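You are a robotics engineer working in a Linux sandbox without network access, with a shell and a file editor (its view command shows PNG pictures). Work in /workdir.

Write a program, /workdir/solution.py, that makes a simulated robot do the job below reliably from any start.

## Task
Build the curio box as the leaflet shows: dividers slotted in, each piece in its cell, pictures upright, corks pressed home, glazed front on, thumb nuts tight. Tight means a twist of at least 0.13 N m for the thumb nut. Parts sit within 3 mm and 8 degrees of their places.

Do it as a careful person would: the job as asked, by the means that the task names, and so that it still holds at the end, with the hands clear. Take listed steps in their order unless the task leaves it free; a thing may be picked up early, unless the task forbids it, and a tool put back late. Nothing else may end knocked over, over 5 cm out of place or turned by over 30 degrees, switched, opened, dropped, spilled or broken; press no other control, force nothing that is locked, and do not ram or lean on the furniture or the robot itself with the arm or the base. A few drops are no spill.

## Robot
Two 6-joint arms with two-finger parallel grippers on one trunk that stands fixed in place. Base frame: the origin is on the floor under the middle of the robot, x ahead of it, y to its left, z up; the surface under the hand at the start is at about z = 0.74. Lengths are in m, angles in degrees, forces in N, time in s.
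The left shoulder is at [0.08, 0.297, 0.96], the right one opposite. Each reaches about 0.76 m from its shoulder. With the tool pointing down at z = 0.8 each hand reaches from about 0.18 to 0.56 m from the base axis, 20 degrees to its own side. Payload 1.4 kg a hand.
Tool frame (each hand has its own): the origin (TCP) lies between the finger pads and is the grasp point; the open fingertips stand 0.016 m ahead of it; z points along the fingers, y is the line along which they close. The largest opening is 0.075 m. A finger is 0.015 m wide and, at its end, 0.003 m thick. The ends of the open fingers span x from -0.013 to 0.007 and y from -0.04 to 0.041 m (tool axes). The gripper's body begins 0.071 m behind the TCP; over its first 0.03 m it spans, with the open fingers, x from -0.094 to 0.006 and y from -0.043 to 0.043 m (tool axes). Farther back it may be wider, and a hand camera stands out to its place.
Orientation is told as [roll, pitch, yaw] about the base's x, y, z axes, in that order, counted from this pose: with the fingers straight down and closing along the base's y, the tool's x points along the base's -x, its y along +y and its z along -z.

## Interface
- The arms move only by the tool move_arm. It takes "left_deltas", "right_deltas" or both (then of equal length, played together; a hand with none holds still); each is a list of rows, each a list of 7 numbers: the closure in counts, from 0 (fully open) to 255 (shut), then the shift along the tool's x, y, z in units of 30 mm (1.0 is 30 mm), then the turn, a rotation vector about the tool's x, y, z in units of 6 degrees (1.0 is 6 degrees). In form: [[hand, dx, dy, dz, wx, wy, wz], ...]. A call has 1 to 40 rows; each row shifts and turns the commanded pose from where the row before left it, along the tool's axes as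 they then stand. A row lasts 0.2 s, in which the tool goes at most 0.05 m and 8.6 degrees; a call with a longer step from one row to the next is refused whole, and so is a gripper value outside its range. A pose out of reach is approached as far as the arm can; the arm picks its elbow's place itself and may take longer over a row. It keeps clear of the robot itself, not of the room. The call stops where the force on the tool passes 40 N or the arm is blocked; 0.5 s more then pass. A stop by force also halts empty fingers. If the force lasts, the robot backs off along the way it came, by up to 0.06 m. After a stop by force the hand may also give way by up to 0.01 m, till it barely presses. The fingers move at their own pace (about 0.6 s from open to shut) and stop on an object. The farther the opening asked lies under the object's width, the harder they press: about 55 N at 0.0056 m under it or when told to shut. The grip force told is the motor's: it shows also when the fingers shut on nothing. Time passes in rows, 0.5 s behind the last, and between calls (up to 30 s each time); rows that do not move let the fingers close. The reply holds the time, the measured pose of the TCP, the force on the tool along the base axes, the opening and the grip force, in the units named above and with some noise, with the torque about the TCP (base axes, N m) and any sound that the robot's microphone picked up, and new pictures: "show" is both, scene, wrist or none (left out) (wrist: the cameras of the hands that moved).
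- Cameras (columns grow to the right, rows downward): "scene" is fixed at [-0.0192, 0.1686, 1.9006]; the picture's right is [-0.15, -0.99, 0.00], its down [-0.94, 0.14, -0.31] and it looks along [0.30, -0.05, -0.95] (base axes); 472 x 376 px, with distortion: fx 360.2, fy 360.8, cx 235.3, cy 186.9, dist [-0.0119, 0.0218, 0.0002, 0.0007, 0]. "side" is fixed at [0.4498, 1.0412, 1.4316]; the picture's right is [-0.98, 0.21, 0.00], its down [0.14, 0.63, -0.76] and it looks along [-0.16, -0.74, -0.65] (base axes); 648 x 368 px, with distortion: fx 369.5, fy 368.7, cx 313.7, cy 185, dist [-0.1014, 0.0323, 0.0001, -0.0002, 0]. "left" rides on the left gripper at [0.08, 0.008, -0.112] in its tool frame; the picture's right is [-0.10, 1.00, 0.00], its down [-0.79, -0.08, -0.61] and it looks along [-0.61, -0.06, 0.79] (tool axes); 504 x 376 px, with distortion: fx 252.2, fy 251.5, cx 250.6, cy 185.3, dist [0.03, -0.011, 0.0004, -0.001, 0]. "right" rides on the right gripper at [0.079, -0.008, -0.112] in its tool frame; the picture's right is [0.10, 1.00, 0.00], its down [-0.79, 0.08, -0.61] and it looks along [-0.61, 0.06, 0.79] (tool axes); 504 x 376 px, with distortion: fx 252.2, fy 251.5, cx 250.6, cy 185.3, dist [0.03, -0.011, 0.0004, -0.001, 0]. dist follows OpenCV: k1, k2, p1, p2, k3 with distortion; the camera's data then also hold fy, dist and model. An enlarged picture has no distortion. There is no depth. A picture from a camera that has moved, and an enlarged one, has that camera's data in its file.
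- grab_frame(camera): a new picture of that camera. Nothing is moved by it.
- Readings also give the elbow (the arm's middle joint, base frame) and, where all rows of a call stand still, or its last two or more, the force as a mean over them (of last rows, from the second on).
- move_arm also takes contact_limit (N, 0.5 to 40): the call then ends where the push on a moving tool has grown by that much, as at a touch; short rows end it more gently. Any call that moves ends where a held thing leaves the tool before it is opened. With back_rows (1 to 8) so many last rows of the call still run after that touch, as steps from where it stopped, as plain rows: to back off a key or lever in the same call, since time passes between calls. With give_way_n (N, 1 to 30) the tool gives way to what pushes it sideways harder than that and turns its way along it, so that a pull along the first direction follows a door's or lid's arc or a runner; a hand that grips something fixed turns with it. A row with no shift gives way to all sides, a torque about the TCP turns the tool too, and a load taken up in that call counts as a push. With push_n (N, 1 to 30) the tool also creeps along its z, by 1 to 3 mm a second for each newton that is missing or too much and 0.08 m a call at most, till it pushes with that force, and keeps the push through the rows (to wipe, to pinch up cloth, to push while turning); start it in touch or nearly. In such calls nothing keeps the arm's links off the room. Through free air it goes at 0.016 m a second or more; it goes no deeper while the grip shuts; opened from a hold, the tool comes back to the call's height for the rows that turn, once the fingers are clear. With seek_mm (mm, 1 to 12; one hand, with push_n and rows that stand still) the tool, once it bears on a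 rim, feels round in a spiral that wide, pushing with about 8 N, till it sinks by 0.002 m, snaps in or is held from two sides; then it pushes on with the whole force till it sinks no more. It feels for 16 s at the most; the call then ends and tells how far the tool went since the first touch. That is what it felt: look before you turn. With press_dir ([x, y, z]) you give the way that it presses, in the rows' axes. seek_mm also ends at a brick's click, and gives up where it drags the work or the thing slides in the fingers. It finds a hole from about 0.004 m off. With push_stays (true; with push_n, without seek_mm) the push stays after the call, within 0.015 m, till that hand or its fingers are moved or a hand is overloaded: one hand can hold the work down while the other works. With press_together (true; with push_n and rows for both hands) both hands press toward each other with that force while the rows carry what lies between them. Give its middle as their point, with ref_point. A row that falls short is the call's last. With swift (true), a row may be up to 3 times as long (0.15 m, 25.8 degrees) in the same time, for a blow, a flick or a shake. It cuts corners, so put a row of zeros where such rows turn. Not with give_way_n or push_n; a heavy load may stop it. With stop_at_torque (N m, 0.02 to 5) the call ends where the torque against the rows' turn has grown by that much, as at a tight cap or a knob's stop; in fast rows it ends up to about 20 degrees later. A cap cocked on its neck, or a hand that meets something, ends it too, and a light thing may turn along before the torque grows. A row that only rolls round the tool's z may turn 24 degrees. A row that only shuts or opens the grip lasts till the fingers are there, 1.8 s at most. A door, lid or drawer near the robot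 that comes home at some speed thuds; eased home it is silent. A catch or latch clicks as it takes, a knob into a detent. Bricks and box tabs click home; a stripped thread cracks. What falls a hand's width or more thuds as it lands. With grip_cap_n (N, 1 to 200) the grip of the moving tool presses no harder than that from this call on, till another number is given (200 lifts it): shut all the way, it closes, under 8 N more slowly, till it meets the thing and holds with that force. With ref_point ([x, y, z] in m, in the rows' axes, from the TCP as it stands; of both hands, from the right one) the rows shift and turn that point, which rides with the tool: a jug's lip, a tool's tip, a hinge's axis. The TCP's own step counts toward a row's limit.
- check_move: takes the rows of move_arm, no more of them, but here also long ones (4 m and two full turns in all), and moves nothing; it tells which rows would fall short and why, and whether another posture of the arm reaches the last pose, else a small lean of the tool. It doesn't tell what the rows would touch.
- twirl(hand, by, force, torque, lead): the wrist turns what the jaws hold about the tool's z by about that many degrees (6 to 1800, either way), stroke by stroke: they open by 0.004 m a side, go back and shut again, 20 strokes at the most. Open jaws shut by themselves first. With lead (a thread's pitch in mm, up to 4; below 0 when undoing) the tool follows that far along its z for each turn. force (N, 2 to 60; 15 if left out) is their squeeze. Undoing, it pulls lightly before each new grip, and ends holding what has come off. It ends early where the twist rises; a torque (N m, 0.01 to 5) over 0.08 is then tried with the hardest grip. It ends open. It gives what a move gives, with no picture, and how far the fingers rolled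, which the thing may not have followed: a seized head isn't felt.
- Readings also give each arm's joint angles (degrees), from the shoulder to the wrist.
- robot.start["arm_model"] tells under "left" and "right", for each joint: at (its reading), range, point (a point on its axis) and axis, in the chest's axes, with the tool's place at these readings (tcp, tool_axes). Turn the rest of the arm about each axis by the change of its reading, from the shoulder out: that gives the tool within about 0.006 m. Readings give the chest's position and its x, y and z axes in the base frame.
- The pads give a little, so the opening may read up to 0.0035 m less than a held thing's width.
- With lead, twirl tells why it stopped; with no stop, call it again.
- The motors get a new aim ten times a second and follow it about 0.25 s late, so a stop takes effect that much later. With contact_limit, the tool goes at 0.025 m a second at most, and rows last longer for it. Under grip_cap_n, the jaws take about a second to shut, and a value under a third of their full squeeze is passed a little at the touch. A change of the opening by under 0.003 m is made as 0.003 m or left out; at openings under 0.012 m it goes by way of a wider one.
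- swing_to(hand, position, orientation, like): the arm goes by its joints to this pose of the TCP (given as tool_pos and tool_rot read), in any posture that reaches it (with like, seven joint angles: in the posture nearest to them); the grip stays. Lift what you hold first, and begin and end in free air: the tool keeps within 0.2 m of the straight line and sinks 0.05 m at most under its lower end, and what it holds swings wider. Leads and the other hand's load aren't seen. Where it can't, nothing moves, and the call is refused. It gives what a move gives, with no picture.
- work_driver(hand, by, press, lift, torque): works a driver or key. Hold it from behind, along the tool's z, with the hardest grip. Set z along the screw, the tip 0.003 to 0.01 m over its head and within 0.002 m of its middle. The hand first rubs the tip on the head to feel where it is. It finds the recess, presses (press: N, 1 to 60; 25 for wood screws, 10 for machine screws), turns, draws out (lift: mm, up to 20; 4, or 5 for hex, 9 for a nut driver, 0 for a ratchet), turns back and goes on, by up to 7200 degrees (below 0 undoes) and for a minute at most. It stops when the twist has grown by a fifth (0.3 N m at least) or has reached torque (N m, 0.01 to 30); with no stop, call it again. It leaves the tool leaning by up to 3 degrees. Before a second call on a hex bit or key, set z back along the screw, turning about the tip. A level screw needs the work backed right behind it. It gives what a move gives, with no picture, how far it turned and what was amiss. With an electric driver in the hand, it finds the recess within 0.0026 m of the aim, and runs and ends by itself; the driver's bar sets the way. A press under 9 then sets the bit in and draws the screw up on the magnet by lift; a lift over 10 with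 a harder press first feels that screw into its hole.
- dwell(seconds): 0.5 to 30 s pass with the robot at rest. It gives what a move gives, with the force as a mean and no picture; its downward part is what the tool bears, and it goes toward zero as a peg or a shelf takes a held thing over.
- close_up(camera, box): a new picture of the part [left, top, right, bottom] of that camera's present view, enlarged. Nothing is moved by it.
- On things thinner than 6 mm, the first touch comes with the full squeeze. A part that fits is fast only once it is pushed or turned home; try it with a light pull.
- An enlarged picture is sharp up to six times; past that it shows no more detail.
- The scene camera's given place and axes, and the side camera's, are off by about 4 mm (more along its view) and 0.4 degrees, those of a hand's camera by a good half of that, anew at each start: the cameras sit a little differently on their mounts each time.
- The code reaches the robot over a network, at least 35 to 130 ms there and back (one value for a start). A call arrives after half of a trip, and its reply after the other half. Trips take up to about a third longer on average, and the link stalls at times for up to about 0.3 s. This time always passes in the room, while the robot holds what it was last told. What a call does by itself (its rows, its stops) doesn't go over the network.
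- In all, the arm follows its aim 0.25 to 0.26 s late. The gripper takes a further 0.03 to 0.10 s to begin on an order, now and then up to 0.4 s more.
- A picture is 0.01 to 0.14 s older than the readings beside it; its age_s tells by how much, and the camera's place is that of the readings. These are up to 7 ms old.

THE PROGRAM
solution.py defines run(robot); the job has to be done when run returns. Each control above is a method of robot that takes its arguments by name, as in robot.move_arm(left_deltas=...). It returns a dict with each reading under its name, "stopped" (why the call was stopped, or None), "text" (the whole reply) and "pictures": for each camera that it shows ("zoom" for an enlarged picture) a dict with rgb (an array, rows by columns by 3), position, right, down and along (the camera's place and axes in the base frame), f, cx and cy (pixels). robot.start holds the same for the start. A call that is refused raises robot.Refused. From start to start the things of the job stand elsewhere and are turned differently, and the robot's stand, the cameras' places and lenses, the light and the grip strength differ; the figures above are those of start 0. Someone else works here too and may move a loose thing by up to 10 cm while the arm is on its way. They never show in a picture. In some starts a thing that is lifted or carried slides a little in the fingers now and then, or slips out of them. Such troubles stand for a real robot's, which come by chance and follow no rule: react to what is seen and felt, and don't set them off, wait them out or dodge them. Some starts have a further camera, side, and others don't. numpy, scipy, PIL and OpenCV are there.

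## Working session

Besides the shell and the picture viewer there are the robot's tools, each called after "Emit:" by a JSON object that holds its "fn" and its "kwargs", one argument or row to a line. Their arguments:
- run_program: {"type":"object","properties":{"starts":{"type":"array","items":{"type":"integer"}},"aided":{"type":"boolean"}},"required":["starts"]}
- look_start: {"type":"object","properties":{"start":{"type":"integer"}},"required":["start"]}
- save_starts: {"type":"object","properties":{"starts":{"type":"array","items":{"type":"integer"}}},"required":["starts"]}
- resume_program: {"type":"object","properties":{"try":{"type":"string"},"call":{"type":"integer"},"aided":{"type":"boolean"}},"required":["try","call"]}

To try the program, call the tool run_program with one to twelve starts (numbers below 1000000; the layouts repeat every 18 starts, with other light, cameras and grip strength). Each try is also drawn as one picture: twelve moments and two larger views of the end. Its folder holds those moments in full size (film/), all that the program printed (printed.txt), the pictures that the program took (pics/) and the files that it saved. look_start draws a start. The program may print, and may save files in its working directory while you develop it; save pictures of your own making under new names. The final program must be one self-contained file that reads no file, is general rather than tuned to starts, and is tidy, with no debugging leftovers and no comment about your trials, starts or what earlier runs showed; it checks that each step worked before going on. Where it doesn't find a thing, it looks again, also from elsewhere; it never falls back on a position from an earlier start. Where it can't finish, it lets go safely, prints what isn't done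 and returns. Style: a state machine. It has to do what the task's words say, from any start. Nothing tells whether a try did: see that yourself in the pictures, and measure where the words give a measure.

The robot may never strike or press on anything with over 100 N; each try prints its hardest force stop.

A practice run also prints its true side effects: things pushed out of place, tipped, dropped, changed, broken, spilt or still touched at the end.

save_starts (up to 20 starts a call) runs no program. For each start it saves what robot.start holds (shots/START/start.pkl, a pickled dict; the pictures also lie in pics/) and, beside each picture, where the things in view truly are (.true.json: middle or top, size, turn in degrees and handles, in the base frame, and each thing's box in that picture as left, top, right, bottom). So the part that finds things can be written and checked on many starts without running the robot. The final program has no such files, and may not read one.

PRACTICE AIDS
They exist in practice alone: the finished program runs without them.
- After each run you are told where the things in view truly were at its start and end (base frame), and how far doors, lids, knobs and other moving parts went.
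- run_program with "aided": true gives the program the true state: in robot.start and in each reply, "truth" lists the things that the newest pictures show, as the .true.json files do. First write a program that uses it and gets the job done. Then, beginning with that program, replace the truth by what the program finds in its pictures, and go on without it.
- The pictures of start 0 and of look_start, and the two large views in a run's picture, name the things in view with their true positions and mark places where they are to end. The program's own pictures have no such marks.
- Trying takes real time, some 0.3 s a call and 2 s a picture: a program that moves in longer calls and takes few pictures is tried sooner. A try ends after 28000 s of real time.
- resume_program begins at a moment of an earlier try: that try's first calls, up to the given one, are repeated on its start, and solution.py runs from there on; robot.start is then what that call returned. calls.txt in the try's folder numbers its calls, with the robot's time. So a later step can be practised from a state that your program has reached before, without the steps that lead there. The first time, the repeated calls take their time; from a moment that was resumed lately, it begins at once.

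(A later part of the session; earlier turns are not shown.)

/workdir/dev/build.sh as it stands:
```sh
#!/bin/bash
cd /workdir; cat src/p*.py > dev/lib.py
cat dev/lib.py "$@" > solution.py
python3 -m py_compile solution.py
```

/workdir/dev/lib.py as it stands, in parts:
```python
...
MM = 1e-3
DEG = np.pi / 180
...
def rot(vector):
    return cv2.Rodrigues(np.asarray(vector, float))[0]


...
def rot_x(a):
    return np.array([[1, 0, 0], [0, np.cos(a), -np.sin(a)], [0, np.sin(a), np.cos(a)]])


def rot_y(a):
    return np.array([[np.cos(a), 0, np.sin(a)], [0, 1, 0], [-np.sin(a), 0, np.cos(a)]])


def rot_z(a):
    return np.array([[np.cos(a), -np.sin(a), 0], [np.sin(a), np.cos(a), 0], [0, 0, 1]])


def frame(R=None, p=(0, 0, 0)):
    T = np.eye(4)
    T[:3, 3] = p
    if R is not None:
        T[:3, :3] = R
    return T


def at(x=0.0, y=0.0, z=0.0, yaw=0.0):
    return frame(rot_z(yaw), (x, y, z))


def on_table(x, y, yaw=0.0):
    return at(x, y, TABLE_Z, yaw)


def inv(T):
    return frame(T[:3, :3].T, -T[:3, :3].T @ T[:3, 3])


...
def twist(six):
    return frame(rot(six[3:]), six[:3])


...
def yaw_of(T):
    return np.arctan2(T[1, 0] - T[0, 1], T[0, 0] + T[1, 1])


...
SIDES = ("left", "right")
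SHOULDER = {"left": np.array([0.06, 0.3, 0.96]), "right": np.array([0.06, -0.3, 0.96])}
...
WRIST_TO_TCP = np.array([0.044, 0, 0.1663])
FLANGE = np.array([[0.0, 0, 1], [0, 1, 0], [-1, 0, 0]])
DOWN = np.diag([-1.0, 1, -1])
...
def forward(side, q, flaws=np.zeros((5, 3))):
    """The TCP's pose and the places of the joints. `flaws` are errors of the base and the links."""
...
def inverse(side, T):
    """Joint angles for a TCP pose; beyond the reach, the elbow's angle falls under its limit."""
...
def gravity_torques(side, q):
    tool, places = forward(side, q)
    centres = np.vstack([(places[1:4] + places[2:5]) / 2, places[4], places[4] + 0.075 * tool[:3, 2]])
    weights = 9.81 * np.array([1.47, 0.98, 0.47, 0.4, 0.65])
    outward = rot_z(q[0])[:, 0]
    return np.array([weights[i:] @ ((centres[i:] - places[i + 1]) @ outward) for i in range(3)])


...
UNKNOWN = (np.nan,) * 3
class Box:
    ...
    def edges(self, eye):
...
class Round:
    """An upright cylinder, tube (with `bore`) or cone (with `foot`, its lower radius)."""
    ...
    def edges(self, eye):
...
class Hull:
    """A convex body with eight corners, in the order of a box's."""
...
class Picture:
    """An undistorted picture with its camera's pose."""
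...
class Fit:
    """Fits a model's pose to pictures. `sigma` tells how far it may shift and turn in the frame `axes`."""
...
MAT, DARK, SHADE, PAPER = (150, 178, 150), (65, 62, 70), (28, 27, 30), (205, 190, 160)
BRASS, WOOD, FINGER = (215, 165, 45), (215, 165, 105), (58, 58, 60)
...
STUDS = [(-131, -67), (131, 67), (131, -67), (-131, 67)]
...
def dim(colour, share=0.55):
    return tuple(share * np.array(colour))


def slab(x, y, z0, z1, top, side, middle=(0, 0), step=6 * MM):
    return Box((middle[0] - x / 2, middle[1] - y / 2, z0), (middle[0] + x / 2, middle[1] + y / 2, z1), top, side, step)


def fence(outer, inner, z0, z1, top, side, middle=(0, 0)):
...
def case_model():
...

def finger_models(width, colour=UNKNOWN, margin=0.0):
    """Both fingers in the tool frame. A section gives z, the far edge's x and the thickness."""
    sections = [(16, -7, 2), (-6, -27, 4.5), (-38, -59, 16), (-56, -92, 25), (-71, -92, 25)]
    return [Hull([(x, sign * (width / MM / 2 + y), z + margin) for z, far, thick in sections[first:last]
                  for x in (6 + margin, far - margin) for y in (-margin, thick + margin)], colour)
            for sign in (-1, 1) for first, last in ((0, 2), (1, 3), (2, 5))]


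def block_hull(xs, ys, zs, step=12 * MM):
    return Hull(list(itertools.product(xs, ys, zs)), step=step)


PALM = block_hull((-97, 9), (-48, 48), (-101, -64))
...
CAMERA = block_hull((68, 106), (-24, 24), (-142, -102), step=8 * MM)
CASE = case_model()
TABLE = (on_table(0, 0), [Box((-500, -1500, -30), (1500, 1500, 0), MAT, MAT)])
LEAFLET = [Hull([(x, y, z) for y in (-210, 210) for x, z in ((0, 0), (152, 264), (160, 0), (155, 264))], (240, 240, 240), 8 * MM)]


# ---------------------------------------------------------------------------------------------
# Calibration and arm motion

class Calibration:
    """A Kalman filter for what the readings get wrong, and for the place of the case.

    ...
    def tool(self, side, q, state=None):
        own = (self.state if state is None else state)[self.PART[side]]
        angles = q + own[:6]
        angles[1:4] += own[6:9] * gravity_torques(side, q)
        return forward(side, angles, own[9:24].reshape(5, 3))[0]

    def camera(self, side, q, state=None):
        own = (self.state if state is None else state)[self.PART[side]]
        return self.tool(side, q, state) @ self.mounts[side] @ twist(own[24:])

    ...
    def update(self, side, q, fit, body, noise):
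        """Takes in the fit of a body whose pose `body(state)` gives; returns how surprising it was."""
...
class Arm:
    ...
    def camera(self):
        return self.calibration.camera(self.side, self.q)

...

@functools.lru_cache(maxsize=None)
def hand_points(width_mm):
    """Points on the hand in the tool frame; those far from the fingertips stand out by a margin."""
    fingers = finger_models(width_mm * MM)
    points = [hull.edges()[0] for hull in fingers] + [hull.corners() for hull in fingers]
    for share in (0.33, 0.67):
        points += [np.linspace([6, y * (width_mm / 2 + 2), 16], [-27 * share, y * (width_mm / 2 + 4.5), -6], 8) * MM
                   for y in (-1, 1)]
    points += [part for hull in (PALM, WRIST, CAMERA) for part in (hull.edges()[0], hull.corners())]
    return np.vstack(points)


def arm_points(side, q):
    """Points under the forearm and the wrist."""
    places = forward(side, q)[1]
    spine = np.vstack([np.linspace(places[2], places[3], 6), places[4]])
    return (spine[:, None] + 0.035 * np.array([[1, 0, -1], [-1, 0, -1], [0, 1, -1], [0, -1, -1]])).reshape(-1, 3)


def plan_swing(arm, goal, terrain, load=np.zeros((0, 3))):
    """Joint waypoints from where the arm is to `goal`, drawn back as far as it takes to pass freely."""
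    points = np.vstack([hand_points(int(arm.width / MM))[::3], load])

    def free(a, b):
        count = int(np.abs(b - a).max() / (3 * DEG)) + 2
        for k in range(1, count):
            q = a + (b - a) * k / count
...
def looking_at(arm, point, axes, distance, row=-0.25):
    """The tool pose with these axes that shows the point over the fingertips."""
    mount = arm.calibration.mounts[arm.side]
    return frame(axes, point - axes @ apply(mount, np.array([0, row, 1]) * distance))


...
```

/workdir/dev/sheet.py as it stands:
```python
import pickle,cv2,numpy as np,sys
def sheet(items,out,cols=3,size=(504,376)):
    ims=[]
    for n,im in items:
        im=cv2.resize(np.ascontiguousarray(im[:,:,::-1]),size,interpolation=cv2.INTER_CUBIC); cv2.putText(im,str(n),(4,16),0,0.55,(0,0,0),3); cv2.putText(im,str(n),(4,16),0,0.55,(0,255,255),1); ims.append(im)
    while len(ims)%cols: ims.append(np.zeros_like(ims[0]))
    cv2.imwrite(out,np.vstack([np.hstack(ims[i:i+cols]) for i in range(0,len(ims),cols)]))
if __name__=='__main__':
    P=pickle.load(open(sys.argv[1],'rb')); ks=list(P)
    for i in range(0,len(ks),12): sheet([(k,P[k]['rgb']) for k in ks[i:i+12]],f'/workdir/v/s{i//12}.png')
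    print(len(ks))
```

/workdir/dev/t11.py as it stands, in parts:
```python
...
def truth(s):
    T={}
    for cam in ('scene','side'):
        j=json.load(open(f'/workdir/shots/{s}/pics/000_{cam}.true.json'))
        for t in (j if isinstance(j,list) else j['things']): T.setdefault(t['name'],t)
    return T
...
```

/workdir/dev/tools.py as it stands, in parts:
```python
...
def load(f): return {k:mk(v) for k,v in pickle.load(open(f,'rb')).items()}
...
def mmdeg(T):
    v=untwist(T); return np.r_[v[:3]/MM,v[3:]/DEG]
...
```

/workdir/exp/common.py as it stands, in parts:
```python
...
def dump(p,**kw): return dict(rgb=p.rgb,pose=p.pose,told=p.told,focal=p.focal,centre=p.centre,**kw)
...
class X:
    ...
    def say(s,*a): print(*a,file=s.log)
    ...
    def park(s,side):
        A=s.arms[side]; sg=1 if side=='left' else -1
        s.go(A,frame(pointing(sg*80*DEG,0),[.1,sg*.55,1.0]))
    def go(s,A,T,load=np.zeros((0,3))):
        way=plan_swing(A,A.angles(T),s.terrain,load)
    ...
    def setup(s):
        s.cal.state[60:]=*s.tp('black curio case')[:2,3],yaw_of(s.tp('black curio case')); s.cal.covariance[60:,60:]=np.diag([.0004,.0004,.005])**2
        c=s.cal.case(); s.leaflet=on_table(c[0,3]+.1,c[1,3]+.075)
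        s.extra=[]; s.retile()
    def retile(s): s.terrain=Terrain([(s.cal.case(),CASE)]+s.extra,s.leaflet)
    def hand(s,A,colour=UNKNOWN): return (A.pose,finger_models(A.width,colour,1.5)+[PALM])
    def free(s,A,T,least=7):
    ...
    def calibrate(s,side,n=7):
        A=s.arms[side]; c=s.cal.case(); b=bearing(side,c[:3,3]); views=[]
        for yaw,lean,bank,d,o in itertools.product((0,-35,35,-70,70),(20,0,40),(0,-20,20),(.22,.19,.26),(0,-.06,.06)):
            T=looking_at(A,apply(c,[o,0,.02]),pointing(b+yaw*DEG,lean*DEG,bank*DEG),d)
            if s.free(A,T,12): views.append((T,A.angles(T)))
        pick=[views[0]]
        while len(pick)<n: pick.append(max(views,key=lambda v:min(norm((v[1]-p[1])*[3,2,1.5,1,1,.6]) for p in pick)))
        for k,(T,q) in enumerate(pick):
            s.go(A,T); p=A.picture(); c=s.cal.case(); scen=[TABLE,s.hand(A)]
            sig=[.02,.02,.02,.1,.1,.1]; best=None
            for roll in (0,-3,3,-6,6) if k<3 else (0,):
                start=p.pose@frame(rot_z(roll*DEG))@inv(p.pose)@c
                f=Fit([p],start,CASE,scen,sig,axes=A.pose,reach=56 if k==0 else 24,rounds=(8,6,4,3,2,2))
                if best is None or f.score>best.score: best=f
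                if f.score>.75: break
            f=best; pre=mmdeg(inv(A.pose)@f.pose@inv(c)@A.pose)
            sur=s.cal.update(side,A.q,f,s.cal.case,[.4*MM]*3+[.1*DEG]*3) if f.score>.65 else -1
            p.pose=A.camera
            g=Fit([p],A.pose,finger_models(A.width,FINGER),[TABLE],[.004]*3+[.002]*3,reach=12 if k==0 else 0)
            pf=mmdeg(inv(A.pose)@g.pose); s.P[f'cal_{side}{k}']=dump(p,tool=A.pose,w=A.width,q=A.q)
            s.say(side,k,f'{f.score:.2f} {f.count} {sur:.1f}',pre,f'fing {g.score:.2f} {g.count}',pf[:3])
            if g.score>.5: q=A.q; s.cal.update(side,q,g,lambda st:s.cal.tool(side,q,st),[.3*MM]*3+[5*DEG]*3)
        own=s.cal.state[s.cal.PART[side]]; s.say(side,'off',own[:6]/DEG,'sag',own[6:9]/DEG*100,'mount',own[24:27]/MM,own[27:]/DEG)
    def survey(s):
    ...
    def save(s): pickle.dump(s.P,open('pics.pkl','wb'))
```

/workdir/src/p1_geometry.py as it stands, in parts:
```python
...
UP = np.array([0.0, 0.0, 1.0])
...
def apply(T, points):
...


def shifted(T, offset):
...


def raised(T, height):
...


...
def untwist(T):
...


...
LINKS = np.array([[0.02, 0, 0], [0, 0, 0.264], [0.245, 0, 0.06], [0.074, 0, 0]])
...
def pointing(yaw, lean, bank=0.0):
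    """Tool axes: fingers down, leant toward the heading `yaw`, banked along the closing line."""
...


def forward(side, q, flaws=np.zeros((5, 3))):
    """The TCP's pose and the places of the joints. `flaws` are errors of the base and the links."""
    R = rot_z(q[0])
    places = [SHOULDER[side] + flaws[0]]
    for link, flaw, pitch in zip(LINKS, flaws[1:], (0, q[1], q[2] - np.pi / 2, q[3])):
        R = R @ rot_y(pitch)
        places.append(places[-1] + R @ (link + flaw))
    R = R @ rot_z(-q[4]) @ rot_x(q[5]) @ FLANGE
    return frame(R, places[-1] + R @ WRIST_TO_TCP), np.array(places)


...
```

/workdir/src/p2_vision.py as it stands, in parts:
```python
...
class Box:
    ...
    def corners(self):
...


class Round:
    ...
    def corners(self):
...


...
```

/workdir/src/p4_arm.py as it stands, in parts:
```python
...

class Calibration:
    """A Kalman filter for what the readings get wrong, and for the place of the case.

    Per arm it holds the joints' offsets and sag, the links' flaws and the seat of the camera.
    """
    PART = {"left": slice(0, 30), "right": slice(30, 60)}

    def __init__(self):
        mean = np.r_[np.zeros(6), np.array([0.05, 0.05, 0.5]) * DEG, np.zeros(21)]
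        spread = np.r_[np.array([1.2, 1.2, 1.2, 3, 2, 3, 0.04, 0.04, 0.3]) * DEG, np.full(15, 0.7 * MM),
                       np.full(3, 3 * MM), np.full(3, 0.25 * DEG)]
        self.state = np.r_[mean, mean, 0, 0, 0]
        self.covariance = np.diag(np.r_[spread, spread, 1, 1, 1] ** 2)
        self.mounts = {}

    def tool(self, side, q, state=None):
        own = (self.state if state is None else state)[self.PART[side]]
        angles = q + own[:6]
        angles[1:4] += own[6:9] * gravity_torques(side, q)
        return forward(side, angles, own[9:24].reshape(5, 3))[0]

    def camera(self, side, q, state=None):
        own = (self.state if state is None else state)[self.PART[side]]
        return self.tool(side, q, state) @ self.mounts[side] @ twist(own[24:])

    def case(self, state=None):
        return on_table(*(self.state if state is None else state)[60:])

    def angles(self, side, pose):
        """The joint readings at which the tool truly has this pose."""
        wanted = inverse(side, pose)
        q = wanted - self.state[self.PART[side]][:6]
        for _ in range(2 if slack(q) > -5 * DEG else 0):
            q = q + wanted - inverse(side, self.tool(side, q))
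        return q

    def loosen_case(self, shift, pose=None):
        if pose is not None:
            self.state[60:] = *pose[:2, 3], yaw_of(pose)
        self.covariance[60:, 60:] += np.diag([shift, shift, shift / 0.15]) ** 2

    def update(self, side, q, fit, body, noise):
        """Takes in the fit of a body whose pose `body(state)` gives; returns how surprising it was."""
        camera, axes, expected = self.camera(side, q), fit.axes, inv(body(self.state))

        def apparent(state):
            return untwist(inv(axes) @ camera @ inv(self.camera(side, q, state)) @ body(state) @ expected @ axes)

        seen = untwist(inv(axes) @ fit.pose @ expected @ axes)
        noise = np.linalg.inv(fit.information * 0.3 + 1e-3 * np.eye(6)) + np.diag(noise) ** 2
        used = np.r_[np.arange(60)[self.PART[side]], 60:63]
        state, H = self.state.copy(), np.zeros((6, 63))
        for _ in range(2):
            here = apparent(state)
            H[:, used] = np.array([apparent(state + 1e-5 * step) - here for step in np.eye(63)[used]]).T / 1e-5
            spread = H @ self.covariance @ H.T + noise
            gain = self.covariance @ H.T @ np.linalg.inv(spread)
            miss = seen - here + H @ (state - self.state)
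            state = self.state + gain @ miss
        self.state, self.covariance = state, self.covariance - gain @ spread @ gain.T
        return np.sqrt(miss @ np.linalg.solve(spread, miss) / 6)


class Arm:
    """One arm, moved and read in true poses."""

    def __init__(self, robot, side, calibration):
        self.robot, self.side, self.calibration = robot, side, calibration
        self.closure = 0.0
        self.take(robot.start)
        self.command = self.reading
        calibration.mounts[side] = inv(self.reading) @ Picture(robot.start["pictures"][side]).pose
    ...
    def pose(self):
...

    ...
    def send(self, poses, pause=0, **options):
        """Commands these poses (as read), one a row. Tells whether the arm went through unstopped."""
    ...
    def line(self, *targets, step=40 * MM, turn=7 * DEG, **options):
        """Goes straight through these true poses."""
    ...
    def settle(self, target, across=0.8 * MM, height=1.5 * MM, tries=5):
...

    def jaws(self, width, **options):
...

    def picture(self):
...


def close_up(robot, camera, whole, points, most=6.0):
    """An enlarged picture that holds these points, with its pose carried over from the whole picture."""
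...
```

View /workdir/v/s0.png

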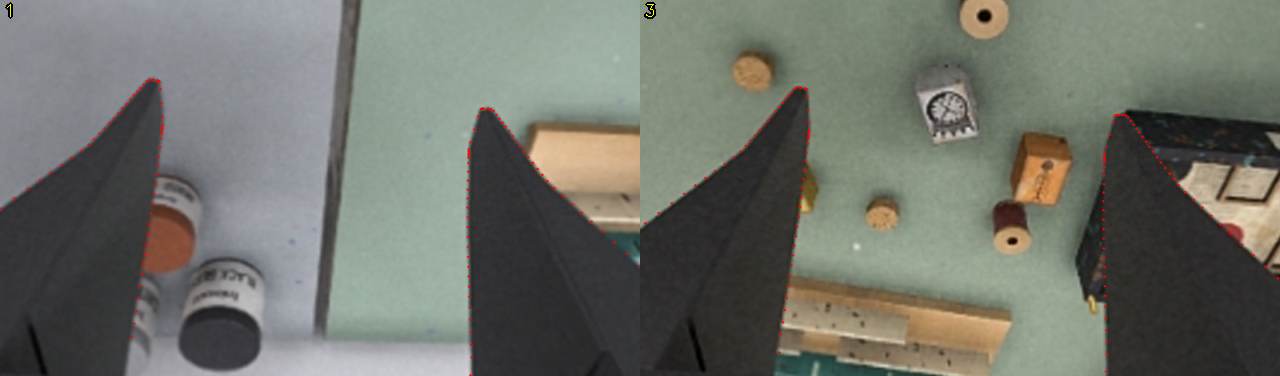

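```bash
cd /workdir; python3 - <<'E'
s=open('src/p3_models.py').read()
a=s.index('def finger_models'); b=s.index('def block_hull')
s=s[:a]+'''@functools.lru_cache(maxsize=None)
def finger_models(width_mm, colour=UNKNOWN, margin=0.0):
    """Both fingers in the tool frame. A section gives z, the near and the far edge's x and the thickness."""
    sections = [(16.3, 5.5, -6, 0.5), (14.3, 7, -7.7, 2), (6, 7, -15.2, 3.6), (-4, 7, -22.4, 5.2), (-14, 7, -29, 7.4),
                (-26, 7, -36.2, 12.5), (-40, 7, -59, 18.3), (-56, 7, -80, 25), (-70, 7, -80, 25)]
    return [Hull([(x, sign * (width_mm / 2 + 0.5 + y), z + margin) for z, near, far, thick in pair
                  for x in (near + margin, far - margin) for y in (-margin, thick + margin)], colour, 2 * MM)
            for sign in (-1, 1) for pair in zip(sections, sections[1:])]


def jar_model(colour):
    return [Round(0, 0, 12, 1.8, 15, colour, dim(colour, 0.75), count=40)]


def reel_model(thread):
    pale = (220, 175, 130)
    return [Round(0, 0, 12.7, 27, 30, pale, dim(pale, 0.7), count=40), Round(0, 0, 3.9, 30, 30.05, SHADE, SHADE),
            Round(0, 0, 12, 3, 27, SHADE, dim(thread, 0.65), count=40),
            Round(0, 0, 12.7, 0, 3, pale, dim(pale, 0.7), count=40)]


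def divider_model(length, top, side):
    return [slab(length, 3, 0, 35, top, side, step=3 * MM)]


'''+s[b:]
s=s.replace('''CASE = case_model()
''','''CASE = case_model()
RACK = [slab(305, 96, 0, 14, (235, 185, 130), (170, 125, 75), (0, -34), 5 * MM)]
LONG_DIVIDER = divider_model(258, (70, 170, 170), (30, 110, 110))
SHORT_DIVIDER = divider_model(130, (250, 240, 210), (190, 175, 145))
CORK = [Round(0, 0, 11.5, 0, 16, (210, 160, 105), (150, 110, 70), foot=9.5, count=40)]
NUT = [Round(0, 0, 10, 0, 10, BRASS, dim(BRASS, 0.65), count=40), Round(0, 0, 2.5, 10, 10.05, (60, 35, 10), SHADE)]
FRONT = (fence((285, 157), (250, 123), 0, 6, DARK, dim(DARK, 0.8)) + [slab(14, 123, 0, 6, DARK, dim(DARK, 0.8))]
         + [Round(0, 0, 10, 15, 26, BRASS, dim(BRASS, 0.7), count=32), Round(0, 0, 5, 6, 15, BRASS, dim(BRASS), count=0)]
         + [Round(x, y, 3.2, 6, 6.05, (10, 10, 10), SHADE, count=12) for x, y in STUDS])
''')
open('src/p3_models.py','w').write(s)
s=open('src/p5_space.py').read()
a=s.index('    fingers = finger_models'); b=s.index('    points += [part for hull in (PALM')
s=s[:a]+'''    fingers = np.vstack([hull.edges()[0] for hull in finger_models(width_mm)])
    fingers[:, 0] *= np.where((fingers[:, 0] < 0) & (fingers[:, 2] < 0), 1.18, 1)
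    points = [fingers[fingers[:, 2] > -30 * MM], fingers[::6]]
'''+s[b:]
open('src/p5_space.py','w').write(s)
s=open('exp/common.py').read()
s=s.replace("finger_models(A.width,colour,1.5)","finger_models(round(A.width/MM),colour,1.5)").replace("finger_models(A.width,FINGER),[TABLE]","finger_models(75,FINGER)[:6]+finger_models(75,FINGER)[8:14],[TABLE,(A.pose,finger_models(75)[6:8]+finger_models(75)[14:]+[PALM])]")
open('exp/common.py','w').write(s)
E
dev/build.sh exp/common.py exp/e2.py; cd dev; cat > t17.py <<'E'
from tools import *
import lib
class F: pass
def fits():
    out={}
    P=load('../runs/010_start11/pics.pkl'); T,st=pickle.load(open('../runs/010_start11/truth.pkl','rb'))
    tp=lambda n,i=0:on_table(*T[n][i]['centre'][:2],T[n][i]['yaw']*DEG)
    d=pickle.load(open('../shots/11/start.pkl','rb')); M={}
    for side in SIDES:
        r,pi,y=np.radians(d[side+'_tool_rot']); M[side]=inv(frame(rot_z(y)@rot_y(pi)@rot_x(r)@DOWN,d[side+'_tool_pos']))@Picture(d['pictures'][side]).pose
    obs=[]
    for k,p in P.items():
        if 'z' in k: continue
        side='left' if 'left' in k or 'front' in k else 'right'; q=inverse(side,p.told@inv(M[side])); scen=[TABLE,(p.tool,finger_models(75,UNKNOWN,3)+[PALM])]
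        sig=[.01]*3+[.03]*3
        if k[:3]=='cal': tr=tp('black curio case'); f=Fit([p],tr,CASE,scen,sig,axes=p.tool,reach=10)
        elif k[:4]=='rack':
            tr=tp('long divider'); f=Fit([p],tr,RACK+[slab(258,3,5,40,(70,170,170),(30,110,110),step=5*MM)]+[slab(130,3,5,40,(250,240,210),(190,175,145),m,5*MM) for m in ((-80,-34),(80,-34),(0,-68))],scen,sig,axes=p.tool,reach=16)
        elif k[:5]=='front': tr=tp('glazed front'); f=Fit([p],tr,FRONT,scen,sig,axes=p.tool,reach=16)
        else: continue
        t0=time.time(); g=Fit([p],p.tool,finger_models(75,FINGER)[:6]+finger_models(75,FINGER)[8:14],[TABLE,(p.tool,finger_models(75)[6:8]+finger_models(75)[14:]+[PALM])],[.004]*3+[.002]*3,reach=10)
        print(k,round(f.score,2),round(g.score,2),mmdeg(M[side]@inv(p.pose)@g.pose),round(time.time()-t0,2))
        obs.append(dict(k=k,side=side,q=q,tr=tr,f=(inv(p.pose)@f.pose,inv(p.pose)@f.axes,f.information),g=(inv(p.pose)@g.pose,inv(p.pose)@g.axes,g.information),gs=g.score))
    return M,obs
if __name__=='__main__': pickle.dump(fits(),open('obs11.pkl','wb'))
E
python3 t17.py
cat > t18.py <<'E'
from t17 import *
M,obs=pickle.load(open('obs11.pkl','rb'))
def asfit(cal,o,key):
    c=cal.camera(o['side'],o['q']); f=F(); f.pose,f.axes,f.information=c@o[key][0],c@o[key][1],o[key][2]; return f
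for flaw,sag in ((.7,1),(.1,1),(2,1),(.7,3)):
    cal=Calibration(); cal.mounts=M; tr=obs[0]['tr']; cal.state[60:]=*tr[:2,3],yaw_of(tr); cal.covariance[60:,60:]=np.diag([.0004,.0004,.005])**2
    for sl in (0,30):
        for i in range(9,24): cal.covariance[sl+i,sl+i]=(flaw*MM)**2
        for i in range(6,9): cal.covariance[sl+i,sl+i]*=sag**2
    S=[]
    for o in obs:
        if o['k'][:3]=='cal':
            if o['gs']>.6: cal.update(o['side'],o['q'],asfit(cal,o,'g'),lambda st:cal.tool(o['side'],o['q'],st),[.3*MM]*3+[5*DEG]*3)
            S.append(cal.update(o['side'],o['q'],asfit(cal,o,'f'),cal.case,[.4*MM]*3+[.1*DEG]*3))
    print(flaw,sag,np.array(S))
    for o in obs:
        if o['k'][-2:] in('_0','_1'): print('  ',o['k'],mmdeg(inv(o['tr'])@asfit(cal,o,'f').pose))
    for side in SIDES: own=cal.state[cal.PART[side]]; print(side,'off',own[:6]/DEG,'sag',own[6:9]/DEG*100,'fl',own[9:24]/MM,'mount',own[24:27]/MM,own[27:]/DEG)
E
python3 t18.py
```

```text
cal_right0 0.84 0.66 [-0.8 -0.9  0.3 -0.  -0.   0. ] 0.05
cal_right1 0.85 0.95 [-0.8 -0.8  0.5  0.1  0.   0.1] 0.04
cal_right2 0.85 0.71 [-0.9 -0.9  0.3 -0.1 -0.3 -0. ] 0.04
cal_right3 0.87 0.53 [-0.5 -0.9 -0.1 -0.1  0.   0. ] 0.04
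cal_right4 0.82 0.76 [-0.7 -0.8  0.3 -0.1  0.   0. ] 0.04
cal_right5 0.8 0.69 [-0.7 -0.9  0.2 -0.  -0.   0. ] 0.04
cal_right6 0.88 0.53 [-0.6 -1.  -0.3 -0.  -0.1  0. ] 0.04
rack_0 0.95 0.99 [-0.7 -0.9  0.4 -0.  -0.1  0. ] 0.05
rack_1 0.82 0.92 [-0.8 -0.9  0.5 -0.  -0.1  0. ] 0.04
rack_2 0.88 0.99 [-0.7 -0.9  0.4 -0.  -0.1  0. ] 0.04
cal_left0 0.9 0.58 [ 2.3 -1.8 -0.2 -0.  -0.   0. ] 0.04
cal_left1 0.81 0.84 [ 2.3 -1.9 -0.   0.   0.2  0. ] 0.04
cal_left2 0.84 0.81 [ 2.2 -1.8  0.3  0.   0.2  0. ] 0.04
cal_left3 0.81 0.65 [ 2.5 -1.8 -0.4  0.   0.1  0. ] 0.04
cal_left4 0.8 0.83 [ 2.4 -1.7 -0.5  0.1  0.1  0.1] 0.04
cal_left5 0.81 0.67 [ 2.4 -1.8 -0.1  0.1  0.1  0. ] 0.05
cal_left6 0.89 0.69 [ 2.5 -1.8 -0.5  0.1  0.   0.1] 0.05
front_0 0.95 0.93 [ 2.3 -1.8 -0.1  0.1  0.   0. ] 0.05
front_1 0.95 0.95 [ 2.3 -1.8  0.1  0.1  0.   0.1] 0.04
front_2 0.96 0.92 [ 2.3 -1.8  0.   0.1  0.   0.1] 0.04
0.7 1 [0.8 0.9 2.1 2.  0.9 1.  1.4 0.6 1.7 1.4 1.  0.7 1.2 1.6]
   rack_0 [ 7.1 -5.3 -5.1 -0.7 -0.3  0.2]
   rack_1 [ 5.6 -4.1 -4.4 -0.6 -0.5  0.2]
   front_0 [-6.1 -4.9 -1.2 -0.4  0.6 -0.2]
   front_1 [-5.1 -6.   0.1 -0.8  0.6 -0.1]
left off [ 0.3 -0.1 -0.1  1.2 -0.8  1.2] sag [ 2.5  6.2 66.8] fl [ 3.  -1.2 -0.1  0.5 -0.4 -0.1  0.  -0.4  0.2  0.5 -0.4  0.2 -0.2 -0.4 -0. ] mount [1.9 1.3 1.9] [-0.  -0.1  0.1]
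right off [-0.6  0.2 -0.5  1.4 -0.1 -3.5] sag [ 5.9  5.2 84.1] fl [ 0.8  0.6  0.1  0.5  0.1  0.1  0.1  0.1  1.1  0.4  0.1  0.1 -0.7  0.1 -0.4] mount [ 0.3 -0.5  0.3] [-0.   0.2  0.1]
0.1 1 [0.8 1.2 2.5 2.2 1.2 1.  1.4 0.6 1.9 1.6 1.4 1.1 1.7 2.4]
   rack_0 [ 6.9 -6.  -5.3 -0.6 -0.3  0.1]
   rack_1 [ 5.4 -4.9 -4.6 -0.3 -0.5  0.2]
   front_0 [-8.5 -5.8 -1.2 -0.4  0.6 -0.3]
   front_1 [-7.3 -7.   0.2 -1.   0.5 -0.2]
left off [ 0.1  0.7 -0.9  1.5 -0.7  1.1] sag [-1.5  6.1 77.8] fl [ 0.1 -0.1 -0.   0.  -0.  -0.   0.  -0.   0.   0.  -0.   0.  -0.  -0.   0. ] mount [1.8 1.2 2.5] [-0.   0.   0.2]
right off [-0.5  0.2 -0.6  1.4 -0.1 -3.3] sag [  5.9   3.9 103.5] fl [ 0.   0.1  0.   0.1  0.   0.   0.   0.   0.1  0.   0.   0.  -0.   0.   0. ] mount [ 0.4 -0.2  0.5] [0.  0.2 0. ]
2 1 [0.6 0.6 1.8 1.8 0.7 1.1 1.6 0.5 1.2 0.8 0.7 0.5 0.8 1. ]
   rack_0 [ 6.5 -4.2 -4.8 -0.7 -0.4  0.1]
   rack_1 [ 5.3 -3.  -4.  -0.6 -0.5  0.2]
   front_0 [-3.8 -2.8 -1.2 -0.4  0.6 -0.2]
   front_1 [-3.1 -3.7 -0.1 -0.7  0.6 -0.2]
left off [ 0.1 -0.3  0.2  1.  -0.8  1. ] sag [ 3.9  5.7 56.8] fl [ 6.4 -1.  -0.3  0.3 -0.3 -0.3 -0.3 -0.3  0.3  0.4 -0.3  0.1 -0.4 -0.3 -0.4] mount [1.7 1.5 1.4] [-0.  -0.   0.2]
right off [-0.5  0.5 -0.4  1.3 -0.1 -3.4] sag [ 4.5  5.1 63.5] fl [ 3.   0.5 -0.   1.3  0.2 -0.   0.5  0.2  2.4 -0.3  0.2  0.2 -2.   0.2 -2.7] mount [ 0.4 -0.4  0.2] [0.  0.2 0. ]
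0.7 3 [0.7 0.7 2.2 1.9 0.8 1.  1.5 0.5 1.6 1.3 1.  0.7 1.2 1.6]
   rack_0 [ 7.1 -5.2 -5.  -0.7 -0.3  0.2]
   rack_1 [ 5.6 -4.  -4.3 -0.5 -0.5  0.3]
   front_0 [-6.1 -4.9 -1.2 -0.4  0.6 -0.2]
   front_1 [-5.2 -6.   0.1 -0.8  0.6 -0.1]
left off [ 0.4  0.  -0.3  1.2 -0.8  1.2] sag [ 1.8 10.3 63.6] fl [ 3.  -1.2 -0.   0.4 -0.4 -0.   0.  -0.4  0.2  0.4 -0.4  0.1 -0.2 -0.4 -0. ] mount [1.9 1.3 1.9] [-0.1 -0.1  0.2]
right off [-0.6  0.1 -0.5  1.4 -0.1 -3.5] sag [ 6.9  5.2 97.2] fl [ 0.8  0.6  0.1  0.6  0.   0.1  0.   0.   1.   0.5  0.   0.2 -0.5  0.  -0.4] mount [ 0.3 -0.5  0.4] [-0.   0.2  0.1]
```

```bash
cd /workdir/dev; cat > t19.py <<'E'
from tools import *
import ak
O=pickle.load(open('kin_obs.pkl','rb')); D={}
for st in (9,4,10):
    d=pickle.load(open(f'../shots/{st}/start.pkl','rb'))
    for side in SIDES:
        r,pi,y=np.radians(d[side+'_tool_rot']); M=inv(frame(rot_z(y)@rot_y(pi)@rot_x(r)@DOWN,d[side+'_tool_pos']))@Picture(d['pictures'][side]).pose
        D[st,side]=(M,[(inverse(side,v['cam']@inv(M)),v['T'],v['Tc'],0,inverse(side,frame(v['cR'],v['cp']))) for v in O if v['st']==st and v['side']==side])
M,obs=pickle.load(open('obs11.pkl','rb'))
for side in SIDES: D[11,side]=(M[side],[(o['q'],o['f'][0],o['tr'],int(o['k'][:3]!='cal'),o['q']) for o in obs if o['side']==side])
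AX=np.array([[0,0,1],[0,1,0],[0,1,0],[0,1,0],[0,0,-1],[1,0,0]],float)
LK=np.array([[0,0,0],[.02,0,0],[0,0,.264],[.245,0,.06],[.074,0,0],[0,0,0]])
Q0=np.radians([0,30,90,50,0,0])
def fk(side,q,a,tilt,fl):
    T=frame(None,SHOULDER[side])
    for j in range(6): T=T@frame(rot(tilt[j]),LK[j]+fl[j])@frame(rot(AX[j]*(a[j]-(np.pi/2 if j==2 else 0))))
    return T@frame(FLANGE)@frame(None,WRIST_TO_TCP)
GR=dict(off=(6,3*DEG),mt=(3,2*MM),mr=(3,.25*DEG),lm=(6,1),sag=(3,.5*DEG),gain=(6,.02),sin=(12,1*DEG),sin2=(12,.5*DEG),btilt=(2,1*DEG),tilt=(18,.3*DEG),base=(3,4*MM),fl=(18,1.5*MM),bl=(6,.2*DEG),sag45=(2,2*DEG))
def solve(key,use):
    M,V=D[key]; side=key[1]; idx={}; n=0
    for k in use: idx[k]=slice(n,n+GR[k][0]); n+=GR[k][0]
    g=lambda x,k:x[idx[k]]*GR[k][1] if k in idx else np.zeros(GR[k][0])
    tau=[gravity_torques(side,v[0]) for v in V]; Rz_=[forward(side,v[0])[0] for v in V]
    def res(x):
        out=[]; tilt=g(x,'tilt').reshape(6,3).copy(); tilt[0,:2]+=g(x,'btilt'); fl=g(x,'fl').reshape(6,3).copy(); fl[0]+=g(x,'base'); X=M@twist(np.r_[g(x,'mt'),g(x,'mr')])
        for (q,T,Tc,l,qc),t,R in zip(V,tau,Rz_):
            s=g(x,'sin'); s2=g(x,'sin2'); a=q+g(x,'off')+g(x,'gain')*(q-Q0)+s[:6]*np.sin(q)+s[6:]*np.cos(q)+s2[:6]*np.sin(2*q)+s2[6:]*np.cos(2*q)+g(x,'bl')*np.tanh((qc-q)/.001); a[1:4]+=g(x,'sag')*t
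            a[4:]+=g(x,'sag45')*np.array([np.sin(q[4])*np.sin(q[1]+q[2]+q[3]-np.pi/2),R[2,1]])
            lm=g(x,'lm')[3*l:3*l+3]*[.0003,.0003,.005]; tool=fk(side,q,a,tilt,fl); out.append(mmdeg(inv(tool)@Tc@at(lm[0],lm[1],0,lm[2])@inv(T)@inv(X))/[.3,.3,.3,.07,.07,.07])
        return np.r_[np.ravel(out),x]
    x=np.zeros(n)
    for it in range(3):
        r=res(x); J=np.array([res(x+1e-4*d)-r for d in np.eye(n)]).T/1e-4 if it<2 else J; x=x-np.linalg.lstsq(J,r,rcond=None)[0]
    r=res(x); return r@r+np.linalg.slogdet(J.T@J)[1],{k:g(x,k) for k in use},r[:-n].reshape(-1,6)
if __name__=='__main__':
  B=['off','mt','mr','lm','sag']
  for ex in ([],['gain'],['sin'],['sin2'],['btilt'],['tilt'],['base'],['fl'],['bl'],['sag45'],['btilt','base'],['gain','base','btilt'],['gain','base','btilt','bl','tilt','fl']):
    c=np.array([solve(k,B+ex)[0] for k in D]); print(ex,c.round(),c.sum().round())
E
time python3 t19.py
```

```text
[] [ 381.  618. 1492.  759.  346.  446. 1199. 1319.] 6560.0
['gain'] [361. 567. 871. 607. 338. 360. 772. 892.] 4768.0
['sin'] [368. 549. 820. 562. 338. 353. 663. 737.] 4390.0
['sin2'] [369. 537. 898. 552. 340. 349. 654. 657.] 4357.0
['btilt'] [ 303.  415. 1363.  742.  317.  412.  752.  382.] 4687.0
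['tilt'] [ 268.  398. 1187.  721.  307.  354.  661.  388.] 4284.0
['base'] [312. 516. 386. 578. 325. 359. 483. 983.] 3942.0
['fl'] [249. 389. 418. 542. 294. 353. 521. 836.] 3603.0
['bl'] [ 323.  540. 1350.  673.  287.  361. 1199. 1319.] 6053.0
['sag45'] [ 379.  612. 1446.  758.  349.  443. 1209. 1302.] 6497.0
['btilt', 'base'] [239. 311. 320. 563. 290. 305. 236. 278.] 2542.0
['gain', 'base', 'btilt'] [258. 329. 319. 521. 299. 299. 236. 274.] 2535.0
['gain', 'base', 'btilt', 'bl', 'tilt', 'fl'] [261. 312. 276. 401. 255. 279. 234. 286.] 2303.0
real	0m21.929s
user	0m22.695s
sys	0m0.048s
```

```bash
cd /workdir/dev; cat > t20.py <<'E'
from t19 import *
for k in D:
    c,g,r=solve(k,['off','mt','mr','lm','sag','btilt','base','bl'])
    print(k,round(c),'tilt',(g['btilt']/DEG*10),'base',g['base']/MM,'off',g['off']/DEG,'sag',g['sag']/DEG*100,'bl',g['bl']/DEG*100,'rms',r.std(0)*[3,3,3,7,7,7])
E
python3 t20.py
```

```text
(9, 'left') 237 tilt [ 0.9 -4.1] base [-3.4  0.6 -2.4] off [-0.7 -0.3  0.6 -0.9 -1.6 -0.5] sag [ 3.2 -8.3 25.6] bl [-7.  -0.1  1.8  0.6  0.5 -0.7] rms [3.8 3.1 1.3 4.8 4.8 7.1]
(9, 'right') 281 tilt [-5.9 -6.9] base [ 4.3  3.4 -1.8] off [-0.2  0.   0.2  1.3  0.2 -0.9] sag [ 2.5  1.2 35.7] bl [-8.4  1.   2.2  0.6 -1.4  1.3] rms [2.7 6.7 2.1 3.3 3.  7.8]
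(4, 'left') 273 tilt [ 2.4 -3.9] base [15.5 -0.9 -5.9] off [ 0.2 -0.1 -0.6  4.5 -0.5 -0.3] sag [ 4.1  3.9 60.4] bl [-13.7  -2.7   0.3   1.1  -0.8  -4. ] rms [4.3 2.7 2.3 3.7 7.2 7. ]
(4, 'right') 448 tilt [-0.1  4.9] base [14.3 -1.2 -2. ] off [-1.2  0.5  0.8  5.7 -1.1 -0.1] sag [  1.1 -39.8  75.3] bl [-15.1  -3.4  -0.6   5.3  -6.5  -6.4] rms [9.1 8.4 3.6 5.4 8.2 6.7]
(10, 'left') 244 tilt [ 1.3 -4.8] base [ 1.2 -4.1 -0.2] off [ 0.2  0.1  0.5 -0.2 -0.3  1.8] sag [ 3.5 -1.9 57.7] bl [-10.9  -2.4  -1.1  -1.7  -0.6  -1.4] rms [2.2 4.2 1.9 4.2 6.5 7.8]
(10, 'right') 253 tilt [-5. -2.] base [ 5.2  3.1 -2.6] off [-0.4 -0.7  0.2  0.7 -0.6 -4.2] sag [ 3.8  5.4 22.6] bl [-10.5  -0.8   0.7  -1.7   1.7   0.6] rms [2.6 5.  1.3 6.3 2.8 7.6]
(11, 'left') 236 tilt [ 1.5 -6.9] base [ 8.1 -0.9  1.2] off [-0.2  0.6  0.1  0.3 -0.5  0.8] sag [-1.3 21.9 12.2] bl [0. 0. 0. 0. 0. 0.] rms [ 3.3  1.5  4.4 12.   9.9  5.7]
(11, 'right') 278 tilt [ -2.5 -13.1] base [ 5.1 -0.2 -3.7] off [-0.2  1.  -0.   1.4 -0.9 -2.7] sag [ 2.6 -0.2 50.5] bl [0. 0. 0. 0. 0. 0.] rms [ 2.7  6.4  4.2 11.  10.4  6.7]
```

```bash
cd /workdir; python3 - <<'E'
s=open('src/p1_geometry.py').read()
s=s.replace('''def forward(side, q, flaws=np.zeros((5, 3))):
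    """The TCP's pose and the places of the joints. `flaws` are errors of the base and the links."""
    R = rot_z(q[0])
    places = [SHOULDER[side] + flaws[0]]
    for link, flaw, pitch in zip(LINKS, flaws[1:], (0, q[1], q[2] - np.pi / 2, q[3])):
        R = R @ rot_y(pitch)
        places.append(places[-1] + R @ (link + flaw))
''','''def forward(side, q):
    """The TCP's pose and the places of the joints."""
    R = rot_z(q[0])
    places = [SHOULDER[side]]
    for link, pitch in zip(LINKS, (0, q[1], q[2] - np.pi / 2, q[3])):
        R = R @ rot_y(pitch)
        places.append(places[-1] + R @ link)
''')
open('src/p1_geometry.py','w').write(s)
s=open('src/p4_arm.py').read()
a=s.index('class Calibration:'); b=s.index('class Arm:')
s=s[:a]+'''class Calibration:
    """A Kalman filter for what the readings get wrong, and for the place of the case.

    Per arm it holds the joints' offsets and sag, the shift and tilt of the base and the camera's seat.
    """
    PART = {"left": slice(0, 20), "right": slice(20, 40)}

    def __init__(self):
        mean = np.r_[np.zeros(6), np.array([0.03, 0.03, 0.45]) * DEG, np.zeros(11)]
        spread = np.r_[np.array([0.8, 0.6, 0.6, 3, 1.2, 3, 0.02, 0.05, 0.2]) * DEG, np.array([8, 4, 4]) * MM,
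                       np.full(2, 0.7 * DEG), np.full(3, 2.2 * MM), np.full(3, 0.2 * DEG)]
        self.state = np.r_[mean, mean, 0, 0, 0]
        self.covariance = np.diag(np.r_[spread, spread, 0, 0, 0] ** 2)
        self.mounts = {}

    def own(self, side, state=None):
        return (self.state if state is None else state)[self.PART[side]]

    def base(self, side, state=None):
        return frame(None, SHOULDER[side]) @ twist(np.r_[self.own(side, state)[9:14], 0]) @ frame(None, -SHOULDER[side])

    def tool(self, side, q, state=None):
        own = self.own(side, state)
        angles = q + own[:6]
        angles[1:4] += own[6:9] * gravity_torques(side, q)
        return self.base(side, state) @ forward(side, angles)[0]

    def camera(self, side, q, state=None):
        return self.tool(side, q, state) @ self.mounts[side] @ twist(self.own(side, state)[14:])

    def case(self, state=None):
        return on_table(*(self.state if state is None else state)[40:])

    def angles(self, side, pose):
        """The joint readings at which the tool truly has this pose."""
        own, q = self.own(side), inverse(side, inv(self.base(side)) @ pose)
        q[1:4] -= own[6:9] * gravity_torques(side, q)
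        return q - own[:6]

    def loosen_case(self, shift, pose=None):
        if pose is not None:
            self.state[40:] = *pose[:2, 3], yaw_of(pose)
        self.covariance[40:, 40:] += np.diag([shift, shift, shift / 0.15]) ** 2

    def update(self, side, q, fit, body, noise):
        """Takes in the fit of a body whose pose `body(state)` gives; returns how surprising it was."""
        camera, axes, expected = self.camera(side, q), fit.axes, inv(body(self.state))

        def apparent(state):
            return untwist(inv(axes) @ camera @ inv(self.camera(side, q, state)) @ body(state) @ expected @ axes)

        seen = untwist(inv(axes) @ fit.pose @ expected @ axes)
        noise = np.linalg.inv(fit.information * 0.3 + 1e-3 * np.eye(6)) + np.diag(noise) ** 2
        used = np.r_[np.arange(40)[self.PART[side]], 40:43]
        state, H = self.state.copy(), np.zeros((6, 43))
        for _ in range(2):
            here = apparent(state)
            H[:, used] = np.array([apparent(state + 1e-5 * step) - here for step in np.eye(43)[used]]).T / 1e-5
            spread = H @ self.covariance @ H.T + noise
            gain = self.covariance @ H.T @ np.linalg.inv(spread)
            miss = seen - here + H @ (state - self.state)
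            state = self.state + gain @ miss
        self.state, self.covariance = state, self.covariance - gain @ spread @ gain.T
        return np.sqrt(miss @ np.linalg.solve(spread, miss) / 6)


'''+s[b:]
open('src/p4_arm.py','w').write(s)
s=open('exp/common.py').read()
s=s.replace("s.cal.state[60:]=*s.tp('black curio case')[:2,3],yaw_of(s.tp('black curio case')); s.cal.covariance[60:,60:]=np.diag([.0004,.0004,.005])**2","s.cal.loosen_case(.0005,s.tp('black curio case'))")
s=s.replace("'mount',own[24:27]/MM,own[27:]/DEG)","'base',own[9:12]/MM,own[12:14]/DEG,'mount',own[14:17]/MM,own[17:]/DEG)").replace("[.4*MM]*3+[.1*DEG]*3","[.5*MM]*3+[.1*DEG]*3").replace("if g.score>.5","if g.score>.6")
s=s.replace("            s.say(side,k,f'{f.score","            if f.score<.7 or sur>3: s.say(side,k,f'{f.score")
s+='''    def rep(s,A,tag,T=None):
        s.say(f'{tag:14s} t={A.reply["time"]:.0f} pos',(A.pose[:3,3]-[0,0,.74])/MM if T is None else (A.pose[:3,3]-T[:3,3])/MM,'cmd-read',(A.command[:3,3]-A.reading[:3,3])/MM,'F',A.force,'T',A.torque*100,f'w {A.width*1e3:.1f} {A.reply[A.side+"_finger_force"]}',A.reply['stopped'] or '')
    def see(s,A,pose,solids,name=None,zoom=True,sig=(.006,.006,.002,.005,.005,.05),reach=14,scen=(),pts=None):
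        p=A.picture(); ps=[p]; scen=[TABLE,s.hand(A)]+list(scen)
        f=Fit(ps,pose,solids,scen,sig,reach=reach)
        if zoom:
            W=apply(f.pose,np.vstack([x.corners() for x in solids])*1.3) if pts is None else pts
            ps=[close_up(s.robot,A.side,p,W)]; f=Fit(ps,f.pose,solids,scen,sig,rounds=(8,5,3,2))
        if name: s.P[name]=dump(ps[0],tool=A.pose,fit=f.pose,w=A.width)
        return f
def rack_model(rows=(0,1,2,3)):
    D=[slab(258,3,5,40,(70,170,170),(30,110,110),step=5*MM)]+[slab(130,3,5,40,(250,240,210),(190,175,145),m,5*MM) for m in ((-80,-34),(80,-34),(0,-68))]
    return RACK+[D[i] for i in rows]
def grip_pose(part,yaw,lean,height,bank=0,shift=(0,0)):
    R=pointing(yaw,lean,bank); return frame(R,apply(part,[*shift,height])-R@[0,0,.011])
'''
open('exp/common.py','w').write(s)
E
cat > exp/e3.py <<'E'
def run(robot):
    x=X(robot); x.setup()
    try:
        x.park('left'); x.park('right'); x.survey(); x.calibrate('right'); A=x.arms['right']
        L=x.tp('long divider'); x.extra=[(L,rack_model())]; x.retile()
        def rack():
            x.go(A,looking_at(A,apply(L,[0,-.04,.02]),pointing(0,15*DEG),.22)); f=x.see(A,L,rack_model(),zoom=False,sig=[.01,.01,.005,.01,.01,.05],reach=20); x.say('rack',f.score,mmdeg(inv(L)@f.pose)); return f.pose
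        K=rack()
        # press on the rack's top, then push its near side
        T=grip_pose(K,0,20*DEG,.014+.0067,shift=(.11,-.066)); A.jaws(0); x.go(A,raised(T,.04)); A.line(raised(T,.006)); A.settle(raised(T,.006))
        for k in range(9): A.send([shifted(A.command,-UP*.002)],pause=2); x.rep(A,'press',T)
        A.line(raised(T,.04))
        T=grip_pose(K,0,20*DEG,.004+.0067,shift=(.0,-.082-.016)); A.line(raised(T,.04)); A.line(T); A.settle(T)
        for k in range(9): A.send([shifted(A.command,[.003,0,0])],pause=2); x.rep(A,'push rack',T)
        A.line(T,raised(T,.06)); A.jaws(.075); rack(); A.jaws(0)
        c=x.cal.case(); T=grip_pose(c,yaw_of(c)+np.pi/2+50*DEG,20*DEG,.025,shift=(.1355+.014,0)); x.go(A,raised(T,.05)); A.line(T); A.settle(T)
        for k in range(9): A.send([shifted(A.command,-c[:3,0]*.003)],pause=2); x.rep(A,'push case',T)
        A.line(T,raised(T,.06))
    finally: x.save()
E
dev/build.sh exp/common.py exp/e3.py
```

```text
(no output)
```

Emit:
{"fn": "run_program", "kwargs": {
  "starts": [10],
  "aided": true
}}

```text
start 10: the program ran to its end; ended at 93 s after 81 calls; force stops 0; side effects: none; picture: runs/011_start10/film.png
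truly, at the start (base frame, m): black curio case middle [0.37, 0.099, 0.769], turned -90.0 degrees; long divider middle [0.551, -0.245, 0.762], turned -90.0 degrees; short divider middle [0.517, -0.165, 0.762], turned -90.0 degrees; short divider middle [0.517, -0.325, 0.762], turned -90.0 degrees; short divider middle [0.483, -0.245, 0.762], turned -90.0 degrees; red pigment jar middle [0.319, -0.108, 0.751], turned -110.0 degrees; blue pigment jar middle [0.608, -0.168, 0.751], turned 140.0 degrees; green pigment jar middle [0.379, -0.076, 0.751], turned 79.0 degrees; red cotton reel middle [0.238, -0.337, 0.755], turned 163.0 degrees; black cotton reel middle [0.628, -0.252, 0.755], turned -171.0 degrees; fish picture block middle [0.283, -0.431, 0.753], turned -95.0 degrees; bee picture block middle [0.363, -0.267, 0.753], turned -24.0 degrees; watch picture block middle [0.298, -0.271, 0.753], turned -77.0 degrees; glazed front middle [0.304, 0.406, 0.753], turned -93.0 degrees; cork stopper middle [0.254, 0.134, 0.748], turned -153.0 degrees; cork stopper middle [0.403, -0.121, 0.748], turned 175.0 degrees
truly, at the end (base frame, m): black curio case middle [0.37, 0.099, 0.769], turned -90.0 degrees; long divider middle [0.551, -0.245, 0.762], turned -90.0 degrees; short divider middle [0.517, -0.165, 0.762], turned -90.0 degrees; short divider middle [0.517, -0.325, 0.762], turned -90.0 degrees; short divider middle [0.483, -0.245, 0.762], turned -90.0 degrees; red pigment jar middle [0.319, -0.108, 0.751], turned -110.0 degrees; blue pigment jar middle [0.608, -0.168, 0.751], turned 140.0 degrees; green pigment jar middle [0.379, -0.076, 0.751], turned 79.0 degrees; red cotton reel middle [0.238, -0.337, 0.755], turned 163.0 degrees; black cotton reel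 middle [0.628, -0.252, 0.755], turned -171.0 degrees; fish picture block middle [0.283, -0.431, 0.753], turned -95.0 degrees; bee picture block middle [0.363, -0.267, 0.753], turned -24.0 degrees; watch picture block middle [0.298, -0.271, 0.753], turned -77.0 degrees; glazed front middle [0.304, 0.406, 0.753], turned -93.0 degrees; cork stopper middle [0.254, 0.134, 0.748], turned -153.0 degrees; cork stopper middle [0.403, -0.121, 0.748], turned 175.0 degrees
```

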